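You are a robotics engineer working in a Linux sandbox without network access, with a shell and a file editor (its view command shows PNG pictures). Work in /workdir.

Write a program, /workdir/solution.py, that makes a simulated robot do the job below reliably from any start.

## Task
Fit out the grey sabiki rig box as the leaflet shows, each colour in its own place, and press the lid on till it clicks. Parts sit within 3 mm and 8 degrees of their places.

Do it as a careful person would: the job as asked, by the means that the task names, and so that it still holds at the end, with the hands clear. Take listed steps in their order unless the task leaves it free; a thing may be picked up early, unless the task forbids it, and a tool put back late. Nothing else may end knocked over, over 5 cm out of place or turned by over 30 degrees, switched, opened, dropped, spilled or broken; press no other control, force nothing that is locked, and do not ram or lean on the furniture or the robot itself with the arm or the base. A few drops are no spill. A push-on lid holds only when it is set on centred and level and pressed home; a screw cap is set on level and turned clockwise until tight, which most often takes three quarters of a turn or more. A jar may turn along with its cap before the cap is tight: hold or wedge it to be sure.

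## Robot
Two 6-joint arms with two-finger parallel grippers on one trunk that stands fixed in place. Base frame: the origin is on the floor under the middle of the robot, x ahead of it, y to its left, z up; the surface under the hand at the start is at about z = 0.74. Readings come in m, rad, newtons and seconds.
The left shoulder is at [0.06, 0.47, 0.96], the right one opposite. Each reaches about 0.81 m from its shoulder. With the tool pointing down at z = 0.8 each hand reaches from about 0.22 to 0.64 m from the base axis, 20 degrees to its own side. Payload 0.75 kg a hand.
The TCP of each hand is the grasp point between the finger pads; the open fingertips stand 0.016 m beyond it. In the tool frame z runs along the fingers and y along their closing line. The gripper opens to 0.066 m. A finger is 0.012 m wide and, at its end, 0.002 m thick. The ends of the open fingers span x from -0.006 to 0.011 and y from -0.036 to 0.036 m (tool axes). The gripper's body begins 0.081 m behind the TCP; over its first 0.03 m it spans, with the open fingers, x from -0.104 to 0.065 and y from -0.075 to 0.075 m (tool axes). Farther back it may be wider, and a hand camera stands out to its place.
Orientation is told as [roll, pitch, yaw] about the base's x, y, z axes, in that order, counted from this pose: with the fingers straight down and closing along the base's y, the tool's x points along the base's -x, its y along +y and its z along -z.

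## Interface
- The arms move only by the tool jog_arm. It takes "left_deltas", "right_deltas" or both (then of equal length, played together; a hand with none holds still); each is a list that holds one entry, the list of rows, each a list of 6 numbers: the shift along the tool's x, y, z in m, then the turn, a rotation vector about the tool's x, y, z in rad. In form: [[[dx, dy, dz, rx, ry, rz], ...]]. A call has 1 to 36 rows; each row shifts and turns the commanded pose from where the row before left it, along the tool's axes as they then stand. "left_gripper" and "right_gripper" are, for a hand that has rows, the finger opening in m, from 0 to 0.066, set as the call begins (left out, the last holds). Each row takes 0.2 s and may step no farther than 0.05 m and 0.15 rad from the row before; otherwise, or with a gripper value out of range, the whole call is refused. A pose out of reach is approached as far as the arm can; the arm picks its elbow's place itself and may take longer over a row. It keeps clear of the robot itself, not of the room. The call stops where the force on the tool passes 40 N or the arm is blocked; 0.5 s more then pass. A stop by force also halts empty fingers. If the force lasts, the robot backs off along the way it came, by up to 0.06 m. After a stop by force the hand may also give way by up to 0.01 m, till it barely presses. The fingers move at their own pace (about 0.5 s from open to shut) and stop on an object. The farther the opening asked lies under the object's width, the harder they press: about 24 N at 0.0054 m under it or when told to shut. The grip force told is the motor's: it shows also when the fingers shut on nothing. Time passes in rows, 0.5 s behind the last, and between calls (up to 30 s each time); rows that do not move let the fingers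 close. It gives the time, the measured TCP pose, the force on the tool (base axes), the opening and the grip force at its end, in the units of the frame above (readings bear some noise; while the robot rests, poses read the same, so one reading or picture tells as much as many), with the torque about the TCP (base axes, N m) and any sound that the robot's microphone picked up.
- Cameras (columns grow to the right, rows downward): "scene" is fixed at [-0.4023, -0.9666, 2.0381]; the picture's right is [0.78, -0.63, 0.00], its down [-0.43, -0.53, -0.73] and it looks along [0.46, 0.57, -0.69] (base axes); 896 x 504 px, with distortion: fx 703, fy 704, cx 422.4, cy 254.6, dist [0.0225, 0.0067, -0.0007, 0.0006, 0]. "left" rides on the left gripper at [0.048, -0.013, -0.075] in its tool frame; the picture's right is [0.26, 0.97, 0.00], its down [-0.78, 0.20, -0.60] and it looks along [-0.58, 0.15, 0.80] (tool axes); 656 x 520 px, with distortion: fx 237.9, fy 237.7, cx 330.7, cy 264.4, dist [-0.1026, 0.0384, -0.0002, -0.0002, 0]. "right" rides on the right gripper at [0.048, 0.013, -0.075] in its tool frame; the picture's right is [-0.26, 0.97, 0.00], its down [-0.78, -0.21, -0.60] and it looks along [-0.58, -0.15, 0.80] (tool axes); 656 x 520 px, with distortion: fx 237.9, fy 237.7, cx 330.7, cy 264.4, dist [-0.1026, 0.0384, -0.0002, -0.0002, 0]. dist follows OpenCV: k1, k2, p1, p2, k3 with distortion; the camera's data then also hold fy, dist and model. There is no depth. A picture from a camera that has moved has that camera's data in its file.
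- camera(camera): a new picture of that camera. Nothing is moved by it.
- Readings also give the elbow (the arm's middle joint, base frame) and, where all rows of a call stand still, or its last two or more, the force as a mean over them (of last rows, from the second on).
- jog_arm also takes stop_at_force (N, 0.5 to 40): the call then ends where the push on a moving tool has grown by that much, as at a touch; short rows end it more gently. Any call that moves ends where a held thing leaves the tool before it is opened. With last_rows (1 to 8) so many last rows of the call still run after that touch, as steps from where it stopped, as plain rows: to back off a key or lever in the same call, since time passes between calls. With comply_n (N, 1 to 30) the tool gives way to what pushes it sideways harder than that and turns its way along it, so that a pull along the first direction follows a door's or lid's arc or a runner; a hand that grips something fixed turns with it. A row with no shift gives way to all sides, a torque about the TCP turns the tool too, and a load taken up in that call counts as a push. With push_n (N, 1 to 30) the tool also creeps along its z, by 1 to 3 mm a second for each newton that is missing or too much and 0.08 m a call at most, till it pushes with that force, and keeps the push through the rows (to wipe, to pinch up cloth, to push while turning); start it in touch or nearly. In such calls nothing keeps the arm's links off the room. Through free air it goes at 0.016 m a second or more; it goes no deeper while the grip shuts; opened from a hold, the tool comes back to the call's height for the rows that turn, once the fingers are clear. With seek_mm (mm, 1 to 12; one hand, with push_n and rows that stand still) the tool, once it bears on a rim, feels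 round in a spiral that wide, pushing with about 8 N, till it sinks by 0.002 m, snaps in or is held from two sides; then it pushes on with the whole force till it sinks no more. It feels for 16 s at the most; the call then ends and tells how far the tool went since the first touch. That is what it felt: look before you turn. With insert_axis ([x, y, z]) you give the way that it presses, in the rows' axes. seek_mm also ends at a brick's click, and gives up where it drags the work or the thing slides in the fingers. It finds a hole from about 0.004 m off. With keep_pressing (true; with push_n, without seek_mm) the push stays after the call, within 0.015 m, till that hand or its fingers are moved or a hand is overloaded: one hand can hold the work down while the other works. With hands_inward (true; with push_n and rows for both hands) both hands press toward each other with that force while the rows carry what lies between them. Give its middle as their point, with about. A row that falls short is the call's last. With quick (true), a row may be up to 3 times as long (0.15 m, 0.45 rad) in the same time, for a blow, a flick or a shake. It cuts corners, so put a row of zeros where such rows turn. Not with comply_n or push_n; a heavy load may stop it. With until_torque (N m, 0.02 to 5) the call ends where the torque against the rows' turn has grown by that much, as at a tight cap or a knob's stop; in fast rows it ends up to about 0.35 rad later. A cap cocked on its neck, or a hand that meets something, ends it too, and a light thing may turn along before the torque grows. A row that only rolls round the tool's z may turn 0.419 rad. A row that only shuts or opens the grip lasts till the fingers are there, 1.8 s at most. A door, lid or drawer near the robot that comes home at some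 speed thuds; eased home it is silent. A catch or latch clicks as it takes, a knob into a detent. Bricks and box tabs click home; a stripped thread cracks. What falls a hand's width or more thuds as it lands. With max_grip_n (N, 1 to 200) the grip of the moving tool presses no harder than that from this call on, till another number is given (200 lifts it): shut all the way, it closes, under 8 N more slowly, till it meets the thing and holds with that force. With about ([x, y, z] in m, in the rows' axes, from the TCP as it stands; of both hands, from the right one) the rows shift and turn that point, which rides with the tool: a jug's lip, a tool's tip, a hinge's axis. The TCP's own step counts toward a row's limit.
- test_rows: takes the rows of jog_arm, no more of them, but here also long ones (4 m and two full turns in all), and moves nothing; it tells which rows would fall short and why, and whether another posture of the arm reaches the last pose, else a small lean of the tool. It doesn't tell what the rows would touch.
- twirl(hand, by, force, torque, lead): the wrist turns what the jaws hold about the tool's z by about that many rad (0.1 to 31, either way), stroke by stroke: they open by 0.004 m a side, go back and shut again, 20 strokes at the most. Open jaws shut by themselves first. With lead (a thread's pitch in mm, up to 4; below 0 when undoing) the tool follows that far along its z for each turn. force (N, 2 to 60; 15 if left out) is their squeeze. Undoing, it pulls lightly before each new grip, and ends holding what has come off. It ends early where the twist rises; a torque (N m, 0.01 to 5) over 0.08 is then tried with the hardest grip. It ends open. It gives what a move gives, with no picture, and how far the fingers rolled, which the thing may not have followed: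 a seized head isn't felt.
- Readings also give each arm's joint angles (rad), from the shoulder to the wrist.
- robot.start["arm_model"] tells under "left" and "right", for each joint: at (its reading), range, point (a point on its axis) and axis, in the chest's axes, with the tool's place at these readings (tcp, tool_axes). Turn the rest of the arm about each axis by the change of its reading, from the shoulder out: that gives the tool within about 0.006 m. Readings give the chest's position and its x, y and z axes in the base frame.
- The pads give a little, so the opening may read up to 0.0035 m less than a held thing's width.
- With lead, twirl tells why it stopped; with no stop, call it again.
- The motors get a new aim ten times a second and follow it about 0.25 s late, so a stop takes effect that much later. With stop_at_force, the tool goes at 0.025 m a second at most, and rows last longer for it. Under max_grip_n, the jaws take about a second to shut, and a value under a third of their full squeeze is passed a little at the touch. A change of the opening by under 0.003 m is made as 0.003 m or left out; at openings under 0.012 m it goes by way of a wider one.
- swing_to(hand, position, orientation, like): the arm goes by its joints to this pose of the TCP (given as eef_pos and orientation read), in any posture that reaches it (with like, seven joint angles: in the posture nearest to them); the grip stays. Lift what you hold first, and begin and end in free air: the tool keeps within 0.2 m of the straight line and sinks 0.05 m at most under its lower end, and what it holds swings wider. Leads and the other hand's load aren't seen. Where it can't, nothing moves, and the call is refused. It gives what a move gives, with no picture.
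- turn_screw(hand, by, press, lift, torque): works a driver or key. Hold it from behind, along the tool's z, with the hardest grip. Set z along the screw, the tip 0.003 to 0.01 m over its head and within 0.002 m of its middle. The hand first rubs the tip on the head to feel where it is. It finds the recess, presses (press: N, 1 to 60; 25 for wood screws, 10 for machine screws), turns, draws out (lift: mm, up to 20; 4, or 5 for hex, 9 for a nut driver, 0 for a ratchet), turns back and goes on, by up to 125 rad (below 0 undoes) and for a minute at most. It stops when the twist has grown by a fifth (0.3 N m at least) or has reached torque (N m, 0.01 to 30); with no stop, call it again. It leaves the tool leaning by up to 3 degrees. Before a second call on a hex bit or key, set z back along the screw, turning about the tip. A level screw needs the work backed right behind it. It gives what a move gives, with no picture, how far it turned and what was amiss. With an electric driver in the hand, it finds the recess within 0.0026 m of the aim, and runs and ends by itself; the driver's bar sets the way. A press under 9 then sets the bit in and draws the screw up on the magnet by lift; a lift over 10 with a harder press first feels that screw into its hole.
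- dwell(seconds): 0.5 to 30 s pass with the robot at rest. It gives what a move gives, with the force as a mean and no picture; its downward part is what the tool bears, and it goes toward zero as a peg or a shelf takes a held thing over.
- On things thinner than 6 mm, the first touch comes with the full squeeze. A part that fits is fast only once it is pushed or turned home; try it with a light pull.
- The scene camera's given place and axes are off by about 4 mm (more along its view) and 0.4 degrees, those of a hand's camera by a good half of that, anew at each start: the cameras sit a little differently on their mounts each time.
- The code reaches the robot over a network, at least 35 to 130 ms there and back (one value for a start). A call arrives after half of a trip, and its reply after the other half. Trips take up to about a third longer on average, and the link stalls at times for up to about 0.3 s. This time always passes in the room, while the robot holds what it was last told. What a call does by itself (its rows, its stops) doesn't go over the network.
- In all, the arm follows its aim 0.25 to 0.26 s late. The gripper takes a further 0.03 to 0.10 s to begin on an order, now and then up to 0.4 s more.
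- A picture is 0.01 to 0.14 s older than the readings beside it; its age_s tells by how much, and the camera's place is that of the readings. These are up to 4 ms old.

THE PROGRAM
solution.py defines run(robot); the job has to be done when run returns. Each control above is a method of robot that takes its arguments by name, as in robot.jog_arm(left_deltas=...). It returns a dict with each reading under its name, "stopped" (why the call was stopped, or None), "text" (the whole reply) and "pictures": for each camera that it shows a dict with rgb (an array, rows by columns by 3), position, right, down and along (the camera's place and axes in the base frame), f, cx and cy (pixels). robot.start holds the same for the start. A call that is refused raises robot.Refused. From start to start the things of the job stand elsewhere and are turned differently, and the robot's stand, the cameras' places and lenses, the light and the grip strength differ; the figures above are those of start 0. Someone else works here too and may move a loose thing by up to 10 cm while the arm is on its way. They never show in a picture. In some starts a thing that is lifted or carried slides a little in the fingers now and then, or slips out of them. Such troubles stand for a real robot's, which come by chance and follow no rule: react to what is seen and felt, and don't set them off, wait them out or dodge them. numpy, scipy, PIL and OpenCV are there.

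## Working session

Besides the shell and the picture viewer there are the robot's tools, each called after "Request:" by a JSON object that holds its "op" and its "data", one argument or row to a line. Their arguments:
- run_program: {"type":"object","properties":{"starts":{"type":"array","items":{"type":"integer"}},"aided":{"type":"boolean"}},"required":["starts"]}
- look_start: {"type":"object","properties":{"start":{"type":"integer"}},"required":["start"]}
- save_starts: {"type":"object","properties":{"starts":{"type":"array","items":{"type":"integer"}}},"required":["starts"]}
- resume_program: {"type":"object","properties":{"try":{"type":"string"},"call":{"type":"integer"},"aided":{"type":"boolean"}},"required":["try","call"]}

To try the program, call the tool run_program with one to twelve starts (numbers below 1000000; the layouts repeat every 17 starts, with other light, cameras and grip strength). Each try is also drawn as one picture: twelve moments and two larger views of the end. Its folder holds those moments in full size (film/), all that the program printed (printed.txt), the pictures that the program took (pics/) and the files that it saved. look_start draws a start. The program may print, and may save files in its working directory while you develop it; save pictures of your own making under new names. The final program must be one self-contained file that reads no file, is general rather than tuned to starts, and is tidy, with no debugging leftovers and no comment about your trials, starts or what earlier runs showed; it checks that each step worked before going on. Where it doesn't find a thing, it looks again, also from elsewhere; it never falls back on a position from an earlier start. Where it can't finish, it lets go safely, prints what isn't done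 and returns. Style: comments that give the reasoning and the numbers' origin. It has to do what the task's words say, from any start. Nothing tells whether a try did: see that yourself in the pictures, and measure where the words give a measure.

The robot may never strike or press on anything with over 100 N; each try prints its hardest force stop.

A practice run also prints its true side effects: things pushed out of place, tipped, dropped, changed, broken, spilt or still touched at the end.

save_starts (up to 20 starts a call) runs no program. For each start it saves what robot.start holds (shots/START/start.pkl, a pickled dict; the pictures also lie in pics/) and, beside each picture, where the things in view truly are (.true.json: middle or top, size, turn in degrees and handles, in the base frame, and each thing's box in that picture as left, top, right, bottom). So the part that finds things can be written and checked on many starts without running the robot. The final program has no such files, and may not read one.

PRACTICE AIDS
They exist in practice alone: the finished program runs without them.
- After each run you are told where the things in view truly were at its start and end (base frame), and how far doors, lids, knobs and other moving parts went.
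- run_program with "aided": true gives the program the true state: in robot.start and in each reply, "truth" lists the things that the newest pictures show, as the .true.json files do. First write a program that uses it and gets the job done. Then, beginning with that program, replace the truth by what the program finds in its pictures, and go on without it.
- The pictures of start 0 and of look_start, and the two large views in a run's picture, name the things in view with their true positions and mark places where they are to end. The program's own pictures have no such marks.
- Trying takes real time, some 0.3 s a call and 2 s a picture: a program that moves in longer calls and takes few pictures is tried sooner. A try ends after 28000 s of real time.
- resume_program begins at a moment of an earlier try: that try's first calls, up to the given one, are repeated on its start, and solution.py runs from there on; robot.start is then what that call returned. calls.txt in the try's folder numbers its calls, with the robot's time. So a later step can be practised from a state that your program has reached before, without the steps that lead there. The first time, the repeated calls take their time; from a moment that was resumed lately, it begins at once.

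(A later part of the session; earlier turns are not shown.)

```bash
cd /workdir; cat src/85_work.py; cat dev/hooks.py dev/e1.py dev/e2.py dev/build.py dev/ed.py dev/lg.sh
```

```text
# ------------------------------------------------------------------ taking and placing

def in_place(part):
    """Within the task's 3 mm and 8 degrees, less what the camera may be off."""
    if part.pose is None:
        return False
    distance, angle = part.error(part.pose, part.place)
    return distance < 2.6 and angle < 6.5


def clear_of(terrain, tool, opening, height):
    """The tool's pose raised till the fingers stand this high over all that is near them."""
    return raised(tool, max(height - terrain.room(tool[None], finger_points(opening, 0), 5)[0], 0))


def approach(bench, part):
    """Bring open fingers just above a grip on the part. Returns the route, the arm and the grip's number."""
    choice = None
    for _ in range(6):
        if part.pose is None:
            bench.find(part)
        route = Route(part, bench.arms, bench.terrain(part))
        choice = route.pick(choice)
        if choice is None:
            raise Setback("the fingers have no room around it")
        arm, grip = choice
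        for height in (28, 5):
            planned = part.pose
            goal = planned @ part.grips[grip]
            opening = rate(arm, route.terrain, goal[None], part.widths[grip])[1][0]
            if not opening:
                break
            above = clear_of(bench.terrain(), goal, opening, height)
            if height > 10:
                bench.travel(arm, above, opening)
            else:
                bench.check(arm, arm.land(above, opening=opening))
            view = bench.look(arm)
            if not bench.see(view, part, resting(1.5, 2, 1), resting(6, 10, 3, 1)):
                part.pose = None
                bench.find(part, view)
                break
            distance, angle = part.error(part.pose, planned)
            if distance > height / 2 or angle > height:
                break
        else:
            return route, arm, grip
    raise Setback("it is never where it was last seen")


def take(bench, part):
    route, arm, grip = approach(bench, part)
    goal, width = part.pose @ part.grips[grip], part.widths[grip]
    above = raised(goal, arm.tool[2, 3] - goal[2, 3])
    bench.check(arm, arm.land(above, then=line(above, goal, 3)))
    if arm.miss(goal, TIPS)[1] > 4:
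        raise Setback("a finger came down on something")
    opening = arm.gap
    arm.set_fingers(0, max_grip_n=part.squeeze)
    if not width - 4.5 < arm.gap < width + 2.5 or arm.gap < 0.6:
        gap = arm.gap
        arm.set_fingers(opening)
        raise Setback(f"the fingers shut to {gap:.1f} mm on {width:.1f} mm")

    # The pads centre the part and square it up; along them it stays as the picture shows it.
    view = bench.look(arm)
    bench.see(view, part, resting(1, 3, 1.5))
    slid = inverse(arm.tool) @ part.pose @ part.grips[grip] @ pose(PAD)
    in_plane = pose(slid[:3, 3] * [1, 0, 1], rotation(rotvec(slid) * Y))
    arm.load = Load(part, in_plane @ pose(-PAD) @ inverse(part.grips[grip]), width, arm.gap)
    bench.check(arm, arm.shift(raised(arm.tool, 18), pace=4))
    return route, arm


# Where the camera says a part is lined up and yet it sits on a rim, these shifts (mm) are tried in turn.
GROPING = [step(), step()] + [step(*(radius * level(a))[:2]) for radius, first in ((0.9, 0), (1.7, 45))
                              for a in np.add(first, (0, 180, 90, 270))]


class Setting:
    """Sets the part that an arm holds into a berth."""

    def __init__(self, bench, arm, route, berth, final):
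        self.bench, self.arm, self.route, self.berth = bench, arm, route, berth
        self.load, self.part, self.planned = arm.load, arm.load.part, arm.load.pose
        self.host = self.part.host if final else None
        self.spare = self.part.spare if final else 0
        self.seat = inverse(self.host.pose) @ berth.pose if self.host else berth.pose

    @property
    def target(self):
        """The berth's pose; a round part keeps the spin that it has."""
        target = self.host.pose @ self.seat if self.host else self.seat
        return self.part.twin_nearest(target, self.arm.tool @ self.load.pose)

    def tool_at(self, offset):
        return nudged(self.target, offset) @ inverse(self.load.pose)

    def miss(self, offset):
        """How far the part's underside is from a step of the way: sideways, and in height."""
        corners = self.part.half * np.array(list(itertools.product((-1, 1), repeat=3)))
        underside = corners[np.argsort(corners @ self.target[2, :3])[:4]]
        return self.arm.miss(self.tool_at(offset), carry(self.load.pose, underside))

    def look(self):
        """Returns False if the part has slid so far that the plan has to be made anew."""
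        view = self.bench.look(self.arm)
        self.bench.see_load(self.arm, view)
        if self.host:
            self.bench.see(view, self.host, resting(0.5, 0.5, 0.3, 0.2))
        distance, angle = self.part.error(self.load.pose, self.planned)
        return distance < 6 and angle < 6

    def hover(self):
        """Arrive high enough that neither the arm's error nor a slip on the way makes the part touch."""
        tool = nudged(self.berth.pose, self.berth.way[0] + step(z=13)) @ inverse(self.load.pose)
        room = self.route.terrain.room(tool[None], self.arm.load_points(), 5)[0]
        self.bench.travel(self.arm, raised(tool, max(8 - room, 0)))
        return self.look()

    def line_up(self):
        entry = self.berth.way[0]
        for _ in range(4):
            self.bench.check(self.arm, self.arm.land(self.tool_at(entry)))
            if not self.look():
                return False
            sideways, height = self.miss(entry)
            if sideways < 1.1 and abs(height) < 1.5:
                break
        return True

    def lowest(self):
        """How low the fingers can take the part, and how far they can open there."""
        for height in np.r_[-0.5, np.arange(0.5, self.spare + 1)]:
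            tool = self.tool_at(step(z=max(height, 0)))
            opening = rate(self.arm, self.route.terrain, tool[None], self.load.width)[1][0]
            if opening:
                return height, opening
        return self.spare - 0.5, opening_for(self.load.width, FITS[-1][0])

    def passes(self, offset):
        """Whether the part has got down to a step of the way, if need be with a push against friction."""
        if self.miss(offset)[1] > 2:
            self.bench.check(self.arm, self.arm.shift(self.tool_at(offset + step(z=-2.5)), pace=2))
        return self.miss(offset)[1] < 2.2

    def go_in(self, height, aside):
        arm = self.arm
        way = [offset + aside for offset in self.berth.down_to(height)]
        tools = [self.tool_at(offset) for offset in way]
        for number in range(1, len(way)):
            path = line(tools[number - 1], tools[number], 1.3 if way[number][2] > self.berth.depth - 9 else 2.5)
            self.bench.check(arm, arm.land(tools[0], then=path) if number == 1 else arm.follow(path))
            if not self.passes(way[number]):
                self.bench.check(arm, arm.shift(tools[0], pace=4))
                return False
        return True

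    def let_go(self, opening):
        arm, part, bench = self.arm, self.part, self.bench
        part.pose = self.target
        arm.set_fingers(opening)
        arm.load = None
        bench.check(arm, arm.shift(clear_of(bench.terrain(), arm.tool, opening, 15), pace=4))
        if not bench.see(bench.look(arm), part, resting(1, 1.5, 1.5, 1), spread(4, 8)):
            part.pose = None

    def carry_out(self):
        if self.hover():
            for aside in GROPING:
                if not self.line_up():
                    break
                height, opening = self.lowest()
                if self.go_in(height, aside):
                    self.let_go(opening)
                    return True
        return False


def put(bench, arm, route):
    for _ in range(3):
        choice = route.berth_for(arm)
        if choice and Setting(bench, arm, route, *choice).carry_out():
            return
    raise Setback("it does not go in")


def fit(bench, part):
    """Bring a part to its place. Returns whether it is seen to be there."""
    for _ in range(6):
        if in_place(part):
            return True
        try:
            route, arm = take(bench, part)
            put(bench, arm, route)
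        except Setback as setback:
            print(f"{part.name}: {setback}")
            if any(arm.load for arm in bench.arms):
                raise
    return in_place(part)


def run(robot):
    bench = Bench(robot)
    bench.get_ready()
    bench.survey()
    for part in bench.parts:
        fit(bench, part)
    bench.park()


# ================================================================== development only
import pickle as _pk, time as _tm, traceback as _tb
np.set_printoptions(suppress=True, linewidth=220, precision=2)
_LOG = open('log.txt', 'w'); _REC = {'looks': [], 'sends': []}; _ST = {'n': 0, 't': 0, 'truth': {}, 'bench': None}
def log(*a):
    print('%4d %6.1f' % (_ST['n'], _ST['t']), *a, file=_LOG, flush=True)
def _dump():
    _pk.dump(_REC, open('rec.pkl', 'wb'))
def _fmt(d): return '(%s | %s)' % (' '.join('%.1f' % x for x in d[:3]), ' '.join('%.1f' % x for x in d[3:] / DEG))
class _Proxy:
    def __init__(s, r):
        s._r = r; s.start = r.start; s.Refused = r.Refused; s._see(r.start)
    def _see(s, rep):
        _ST['t'] = rep.get('t', _ST['t'])
        tr = rep.get('truth') or []
        for t in (tr['things'] if isinstance(tr, dict) else tr):
            _ST['truth'][t['name']] = t
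    def __getattr__(s, k):
        def f(**kw):
            rep = getattr(s._r, k)(**kw); _ST['n'] += 1; s._see(rep)
            if rep.get('stopped'): log('STOPPED', rep['stopped'])
            if k not in _ST: _ST[k] = 1; log('first', k, list(rep), rep.get('text'))
            for line in rep.get('text', '').split('\n'):
                if any(w in line for w in ('sound', 'click', 'thud', 'heard', 'crack')): log('SOUND', line)
            return rep
        return f
def _wrap(cls, name, after):
    old = getattr(cls, name) if cls else globals()[name]
    def new(*a, **k):
        r = old(*a, **k); after(r, *a, **k); return r
    if cls: setattr(cls, name, new)
    else: globals()[name] = new
_send = Arm.send
def _send2(s, aims, opening=None, **o):
    q0, a0, t0 = s.q.copy(), s.aim.copy(), _ST['t']
    r = _send(s, aims, opening, **o)
    _REC['sends'].append(dict(n=_ST['n'], side=s.side, q0=q0, a0=a0, aims=np.array(aims), q=s.q.copy(), sag=s.sag.copy(), t0=t0, t=_ST['t'], o=o, opening=opening, load=s.load and s.load.part.name,
                              reply={k: v for k, v in s.reply.items() if k not in ('pictures', 'truth')}))
    return r
Arm.send = _send2
def _after_follow(r, s, tools, learn=False, **k):
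    log('    ' + ('land ' if learn else 'move '), s.side[0], 'at', s.tool[:3, 3].round(1), 'off', _fmt(difference(s.tool, tools[-1])), 'lag', (1e3 * (s.q - s.links.joints(s.aim))).round().astype(int), 'sag', (1e3 * s.sag).round().astype(int), 'F', s.reply[s.side + '_force'], 'gap %.1f' % s.gap)
    _ST['goal'] = tools[-1]
_wrap(Arm, 'follow', _after_follow)
_wrap(Arm, 'set_fingers', lambda r, s, o, **k: log('    fingers', s.side[0], '%.1f -> %.1f' % (o, s.gap), 'N', s.reply[s.side + '_finger_force'], k))
_wrap(Bench, 'travel', lambda r, b, s, goal, *a, **k: log('  travel', s.side[0], goal[:3, 3].round(), 'z', goal[:3, 2], 'q', s.q))
_look = Bench.look
def _look2(b, arm):
    T0 = arm.tool; v = _look(b, arm)
    log('   look', arm.side[0], 'score %.2f' % v.score, 'news', _fmt(difference(arm.tool, T0)), 'off', _fmt(difference(arm.tool, _ST['goal'])))
    v.rec = dict(n=_ST['n'], side=arm.side, pose=v.pose, tool=arm.tool, gap=arm.gap, load=arm.load and arm.load.part.name, which=arm.load and int(arm.load.part.name == 'short divider' and arm.load.part.berth.pose[1, 3] < 0), in_hand=arm.load and arm.load.pose, score=v.score,
                 parts=[(p.name, p.pose) for p in b.parts], easel=[f.pose for f in b.fixtures[1:]], mount=arm.mount, q=arm.q.copy())
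    _REC['looks'].append(v.rec)
    return v
Bench.look = _look2
_fb = fit_body; _FB = []
def fit_body(*a, **k):
    m = _fb(*a, **k); _FB.append('%.2f/%d' % (m.score, m.count)); return m
_see = Bench.see
def _see2(b, v, p, *c, **k):
    P = p.pose; _FB.clear(); r = _see(b, v, p, *c, **k)
    log('   see', p.name, r, *_FB, 'moved', _fmt(difference(p.pose, P)), 'at', p.pose[:3, 3].round(1))
    if hasattr(v, 'rec'): v.rec['parts'] = [(p.name, p.pose) for p in b.parts]
    return r
Bench.see = _see2
_sl = Bench.see_load
def _sl2(b, arm, v):
    L = arm.load; P = L.seat; _FB.clear(); r = _sl(b, arm, v)
    log('   load', r, *_FB, 'SLIPPED' if L.seat is not P else '', 'from seat', _fmt(difference(L.pose, P)), 'at', (arm.tool @ L.pose)[:3, 3].round(1)); v.rec['in_hand'] = L.pose
    return r
Bench.see_load = _sl2
_wrap(Bench, 'fit_mount', lambda r, b, arm: log('mount', arm.side, arm.mount[:3, 3]))
_wrap(Bench, 'sort_winders', lambda r, b, v: log('winders', r, [(p.name[:3], int(p.pose[1, 3])) for p in b.parts if 'winder' in p.name]))
_wrap(Route, 'pick', lambda r, s, *a: log(' pick', s.part.name, r and (r[0].side, r[1], s.part.widths[r[1]]), 'cost %.2f' % s.cost))
_wrap(Route, 'berth_for', lambda r, s, *a: log(' berth', r and (r[0].pose[:3, 3].round(1), r[1])))
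_wrap(Setting, 'passes', lambda r, s, o, *a, **k: log('   passes', _fmt(o), r, 'part off', _fmt(difference(s.arm.tool @ s.load.pose, s.target))))
_wrap(Setting, 'line_up', lambda r, s: log('  lined up', r, 'part off', _fmt(difference(s.arm.tool @ s.load.pose, s.target))))
def _after_fit(r, b, p, *a):
    log('== FIT', p.name, r, None if p.pose is None else _fmt(difference(p.pose, p.twin_nearest(p.place, p.pose)))); _dump()
_wrap(None, 'fit', _after_fit)
_print = print
def print(*a, **k):
    _print(*a, **k)
    if 'file' not in k: log('PRINT', *a)
def true_find(b, part, view=None):
    T = _ST['truth']
    if part.name == 'lid': part.pose = pose((-25, -255, 23)); return
    if part.name not in T: raise Setback('no truth')
    ref = _ST['origin']; t = T[part.name]
    R = rotation(Z * (t['yaw'] + 90) * DEG)
    if t['tilt'] > 45: R = rotation(Z * t['yaw'] * DEG) @ rotation(X * np.pi / 2)
    part.pose = pose(1000 * np.array(t['centre']) - ref, R)
_run = run
def run(robot):
    robot = _Proxy(robot)
    key = tuple(robot.start['left_eef_pos']); st = _STARTS.get(key); _ST['start'] = st
    if st is not None: _ST['origin'] = np.array([480 + 50 * (st == 15), 10 - 50 * (st == 0) + 50 * (st in (1, 8, 10, 15)), 758.])
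    try:
        globals().get('experiment', _run)(robot)
    except Exception:
        log(_tb.format_exc()); _print(_tb.format_exc()[-600:])
    finally:
        log('END'); _dump()
Bench.find=true_find
def experiment(robot):
    b=Bench(robot);b.get_ready();b.survey()
    for p in b.parts:
        if p.pose is None: b.find(p)
    for p in b.parts: fit(b,p)
    b.park()
Bench.find=true_find
PLAN={13:['sinker rack','16 mm sinker'],1:['long divider'],2:['short divider'],5:['snap carton','pink bead tube'],6:['red winder','green winder'],7:['lid'],
      0:['sinker rack'],3:['pink bead tube'],4:['snap carton'],14:['purple winder'],15:['long divider'],16:['lid']}
def experiment(robot):
    b=Bench(robot);b.get_ready();b.survey()
    for p in b.parts:
        if p.pose is None:
            try: b.find(p)
            except Setback: log('no truth',p.name)
    for p in b.parts:
        if p.name in PLAN.get(_ST['start'],[]): fit(b,p)
    b.park()
import sys,glob,pickle
src=''.join(open(f).read().rstrip('\n')+'\n\n\n' for f in sorted(glob.glob('/workdir/src/*.py'))).rstrip('\n')+'\n'
if len(sys.argv)>1:
    S={tuple(pickle.load(open(f'/workdir/shots/{i}/start.pkl','rb'))['left_eef_pos']):i for i in range(17)}
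    src+=f'\n_STARTS={S!r}\n'+open('/workdir/dev/hooks.py').read()
    for f in sys.argv[2:]: src+='\n'+open(f).read()
open('/workdir/solution.py','w').write(src);compile(src,'solution.py','exec');print(len(src.split('\n')),'lines')
def sub(path, old, new, count=1):
    s=open(path).read(); assert old in s, (path, old); open(path,'w').write(s.replace(old,new,count))
def between(path, a, b, new):
    s=open(path).read(); i=s.index(a); j=s.index(b,i) if b else len(s); open(path,'w').write(s[:i]+new+s[j:])
G,V,K,P,A,L,F,B,W=['/workdir/src/'+n+'.py' for n in('10_geom','20_vision','30_kit','40_parts','50_arm','60_plan','70_find','80_bench','85_work')];H='/workdir/dev/hooks.py'
#!/bin/bash
# lg.sh run start from to [pattern]
awk -v a=$3 -v b=$4 '$1+0>=a && $1+0<=b && $1 ~ /^[0-9]+$/' /workdir/runs/$1_start$2/log.txt | grep -E "${5:-.}" | cut -c1-230 | sed -E 's/  */ /g; s/np\.(int|float)64//g; s/^ ?([0-9]+) [0-9.]+ /\1 /; s/-0\.0/0/g; s/\b0\.0\b/0/g; s/\[ /[/g'
```

```bash
cd /workdir; cat dev/fake.py dev/lib.py dev/show.py dev/armdata.py; ls shots shots/0 shots/0/pics; ls runs/011_start5 | head -30
```

```text
# crude stand-in for the simulator: play model, no contacts
import os,sys
os.environ['OMP_NUM_THREADS']='1'
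st=int(sys.argv[1]);os.makedirs('/workdir/tmp/fake/pics',exist_ok=True);os.chdir('/workdir/tmp/fake')
exec(compile(open('/workdir/solution.py').read(),'/workdir/solution.py','exec'))
import json,pickle
def truth(st):
    seen={}
    for c in ['scene','right','left']:
        for t in json.load(open(f'/workdir/shots/{st}/pics/000_{c}.true.json'))['things']: seen[t['name']]=t
    return list(seen.values())
class Fake:
    class Refused(Exception): pass
    def __init__(s):
        s.start=pickle.load(open(f'/workdir/shots/{st}/start.pkl','rb'));s.start['truth']=truth(st);s.t=0;s.n=0
        o=np.array([480+50*(st==15),10-50*(st==0)+50*(st in(1,8,10,15)),758.]);s.A={};rng=np.random.default_rng(1)
        for h in('left','right'):
            a=Arm(s,h);a.calibration=c=Calibration(a.links,pose(o),a.q);c.errors=rng.multivariate_normal(np.zeros(18),c.cov*.5);a.sag=a.sag+rng.normal(size=6)*.002;s.A[h]=a
        s.kit=Body(kit_shape());s.P=[p for g in leaflet_steps() for p in g];T={t['name']:t for t in s.start['truth']}
        for p in s.P:
            if p.name=='lid': p.pose=pose((-25,-255,23))
            elif 'winder' in p.name: p.pose=p.homes[['yellow','blue','red','purple','green','orange','teal'].index(p.name.split()[0])].pose
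            elif p.homes: p.pose=p.homes[0].pose
            else:
                t=T[p.name];R=rotation(Z*(t['yaw']+90)*DEG)
                if t['tilt']>45: R=rotation(Z*t['yaw']*DEG)@rotation(X*np.pi/2)
                p.pose=pose(np.array(t['centre'])*1000-o,R)
    def rep(s):
        r=dict(t=s.t,stopped=None,text='');s.n+=1
        for h,a in s.A.items():
            r[h+'_joint angles']=np.insert(np.round(a.q/.0015)*.0015,2,0).tolist();r[h+'_finger_gap']=a.gap/1000;r[h+'_force']=[0,0,0];r[h+'_finger_force']=0
        return r
    def go(s,a):
        sag,play=a._band(a.q);c=a.links.joints(pose(s.noise)@a.aim)+sag;a.q=a.q.clip(c-play*.9,c+play*.9)
        if a.load: a.load.pose=a.tool@a.in_hand
    noise=np.zeros(3)
    def swing_to(s,hand,position,orientation,like):
        a=s.A[hand];a.aim=pose(1000*np.array(position),Rotation.from_euler('xyz',orientation).as_matrix()@TOOL_DOWN);s.go(a);s.t+=2;return s.rep()
    def jog_arm(s,**k):
        h='left' if 'left_deltas' in k else 'right';a=s.A[h];g=k.get(h+'_gripper');rows=np.array(k[h+'_deltas'][0])
        assert 1<=len(rows)<=36 and np.linalg.norm(rows[:,:3],axis=1).max()<=.05 and np.linalg.norm(rows[:,3:],axis=1).max()<=.15
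        if g is not None:
            a.gap=g*1000
            if g==0:
                ln=np.linspace(-30,30,301)
                for p in s.P:
                    pts=carry(inverse(p.pose)@a.tool,PAD+ln[:,None]*Y);ins=np.zeros(301,bool)
                    for so in p.shape.solids: ins|=(pts@so.normals.T<so.offsets).all(1)
                    if ins[130:170].any():
                        a.gap=np.ptp(ln[ins])-1;p.pose=pose(-a.tool[:3,1]*ln[ins].mean())@p.pose;a.load=p;a.in_hand=inverse(a.tool)@p.pose;break
            elif a.load: log('FAKE released',a.load.name,_fmt(difference(a.load.pose,a.load.twin_nearest(a.load.place,a.load.pose))));a.load.pose[2,3]-=np.clip(a.load.pose[2,3]-a.load.place[2,3],-8,8)*(a.load.error(a.load.pose,a.load.place)[0]<9);a.load=None
        s.noise=np.random.normal(size=3)*.45
        for r in rows:
            a.aim=a.aim@pose(r[:3]*1000,rotation(r[3:]));s.go(a);s.t+=.2
        s.t+=.6;return s.rep()
    def camera(s,camera):
        r=s.rep();pic=dict(s.start['pictures'][camera])
        if camera!='scene':
            a=s.A[camera];v=View(pic);v.pose=a.tool@a.mount
            if not hasattr(a,'rays'): v0=View(pic);v0.pose=np.eye(4);a.rays=v0.rays(np.stack(np.meshgrid(np.arange(328)*2+.5,np.arange(260)*2+.5),-1).reshape(-1,2))
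            col=cast([s.kit]+s.P+a.fingers(a.tool),v.eye,a.rays@v.pose[:3,:3].T)[1].reshape(260,328,3)
            pic['rgb']=cv2.resize(col,(656,520)).clip(0,255).astype(np.uint8);cv2.imwrite('pics/%03d_%s.png'%(s.n,camera),pic['rgb'][:,:,::-1])
        r['pictures']={camera:pic};return r
run(Fake())
import os
os.environ['OMP_NUM_THREADS']='1';os.environ['OPENBLAS_NUM_THREADS']='1'
import sys,pickle,json,glob,time
for f in sorted(glob.glob('/workdir/src/*.py')): exec(compile(open(f).read(),f,'exec'))
np.set_printoptions(suppress=True,linewidth=200,precision=2)
def draw(view,edges,sc=2,g=0.7,im=None,col=(0,255,0)):
    if im is None: im=(cv2.resize(view.rgb[:,:,::-1]/255,None,fx=sc,fy=sc,interpolation=cv2.INTER_CUBIC).clip(0,1)**g*255).astype(np.uint8)
    for u in view.pixels(edges.points): 
        x,y=np.round((u+.5)*sc-.5).astype(int);im[max(y,0):y+min(sc,2),max(x,0):x+min(sc,2)]=col
    return im
def truth(st):
    seen={}
    for c in ['scene','right','left']:
        for t in json.load(open(f'/workdir/shots/{st}/pics/000_{c}.true.json'))['things']: seen[(t['name'],tuple(t['centre']))]=t
    return list(seen.values())
def origin(st):
    st%=17;return np.array([480+50*(st==15),10-50*(st==0)+50*(st in(1,8,10,15)),758.])
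def start(st): return pickle.load(open(f'/workdir/shots/{st}/start.pkl','rb'))
def sheet(ims,cols,out='/workdir/tmp/a.png'):
    h=max(i.shape[0] for i in ims);w=max(i.shape[1] for i in ims)
    ims=[cv2.copyMakeBorder(i,0,h-i.shape[0],0,w-i.shape[1],0) for i in ims]
    while len(ims)%cols: ims.append(np.zeros_like(ims[0]))
    cv2.imwrite(out,np.vstack([np.hstack(ims[i:i+cols]) for i in range(0,len(ims),cols)]))
# show.py run start n[,n..] [scale] [crop]: pictures with the believed edges
exec(open('/workdir/dev/lib.py').read())
def load_view(folder,rec):
    fs=sorted(glob.glob(f'{folder}/pics/*_{rec["side"]}.png'));R=rec
    return fs
def views(folder):
    R=pickle.load(open(folder+'/rec.pkl','rb'))['looks'];out={}
    for side in('left','right'):
        fs=sorted(glob.glob(f'{folder}/pics/*_{side}.png'),key=lambda f:int(f.split('/')[-1].split('_')[0]))[3:]
        for f,r in zip(fs,[r for r in R if r['side']==side]): r['file']=f;out[r['n']]=r
    return out
def make(r):
    j=json.load(open(r['file'][:-3]+'json'));j['rgb']=cv2.imread(r['file'])[:,:,::-1];v=View(j);v.pose=r['pose']
    parts=[p for g in leaflet_steps() for p in g]
    for p,(n,T) in zip(parts,r['parts']): p.pose=T
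    v.load=None
    if r['load']:
        c=[p for p in parts if p.name==r['load']];held=r['tool']@r['in_hand']
        v.load=c[r.get('which') or 0] if len(c)>1 else c[0];v.load.pose=held
    v.fingers=[Body(sh,r['tool']@pose(s*r['gap']/2*Y)) for s,sh in FINGERS.items()];v.hand=v.fingers
    v.parts=parts;v.fix=[Body(kit_shape())]+[Body(easel_shape(),T) for T in r['easel']];v.rec=r
    return v
if __name__=='__main__' and len(sys.argv)>3:
    V=views(f'/workdir/runs/{sys.argv[1]}_start{sys.argv[2]}');sc=float(sys.argv[4]) if len(sys.argv)>4 else 1
    crop=list(map(int,sys.argv[5].split(','))) if len(sys.argv)>5 else [0,0,656,520];ims=[];plain=len(sys.argv)>6
    for n in map(int,sys.argv[3].split(',')):
        v=make(V[n]);P=[p for p in v.parts if p.pose is not None]
        im=(cv2.resize(v.rgb[:,:,::-1]/255,None,fx=sc,fy=sc,interpolation=cv2.INTER_CUBIC).clip(0,1)**.75*255).astype(np.uint8)
        for bodies,others,col in(() if plain else((v.fix[:1],P,(0,255,0)),(P,v.fix,(255,0,255)))):
            for u in v.pixels(Edges(v,bodies,others,3000,shun=v.fingers).points): x,y=np.round((u+.5)*sc-.5).astype(int);im[y:y+1+(sc>2.5),x:x+1+(sc>2.5)]=col
        im=im[int(crop[1]*sc):int(crop[3]*sc),int(crop[0]*sc):int(crop[2]*sc)].copy();cv2.putText(im,str(n),(5,18),0,.6,(0,255,255),1);ims.append(im)
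    sheet(ims,max(1,min(len(ims),int(1500//ims[0].shape[1]))))
exec(open('dev/lib.py').read())
def jac(l,q):
    T=l.forward(q);return np.array([difference(l.forward(q+1e-6*e),T) for e in np.eye(6)]).T/1e-6*np.array([1e-3]*3+[1]*3)[:,None]
@functools.cache
def prep(run,st,old=True):
    R=pickle.load(open(f'runs/{run}_start{st}/rec.pkl','rb'));S=start(st%17);L={h:Linkage(S,h) for h in('left','right')};D=R['sends'];true={};last={}
    for r in D:
        h=r['side'];l=r['l']=L[h]
        if old:   # replay with rounded rows
            if h not in last or np.abs(last[h]-r['a0']).max()>1e-6: true[h]=r['a0'].copy()
            before=r['a0'];T=true[h];out=[];t0=T
            for aim in r['aims']:
                way=difference(aim,before);count=int(max(np.linalg.norm(way[:3])/49,np.linalg.norm(way[3:])/0.147))+1
                for _ in range(count):
                    row=(np.r_[way[:3]@before[:3,:3]/1000,way[3:]@before[:3,:3]]/count).round(4);before=nudged(before,way/count);T=T@pose(row[:3]*1000,rotation(row[3:]))
                out.append(T)
            last[h]=before;true[h]=T;r['a0']=t0;r['aims']=np.array(out)
        r['c0']=l.joints(r['a0']);r['c']=l.joints(r['aims']);r['st']=st
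        r['J']=jac(l,r['q']);r['qr']=np.array(r['reply'][h+'_joint angles'])[JOINTS]
        r['lag']=(r['qr']-r['c'][-1])*1e3;r['turn']=1e3*np.linalg.norm(difference(r['aims'][-1],r['a0'])[3:])
    return D
shots:
0
1
10
11
12
13
14
15
16
2
3
4
5
6
7
8
9

shots/0:
pics
start.pkl

shots/0/pics:
000_left.json
000_left.png
000_left.true.json
000_right.json
000_right.png
000_right.true.json
000_scene.json
000_scene.png
000_scene.true.json
calls.txt
film
film.png
log.txt
pics
printed.txt
rec.pkl
solution.py
```

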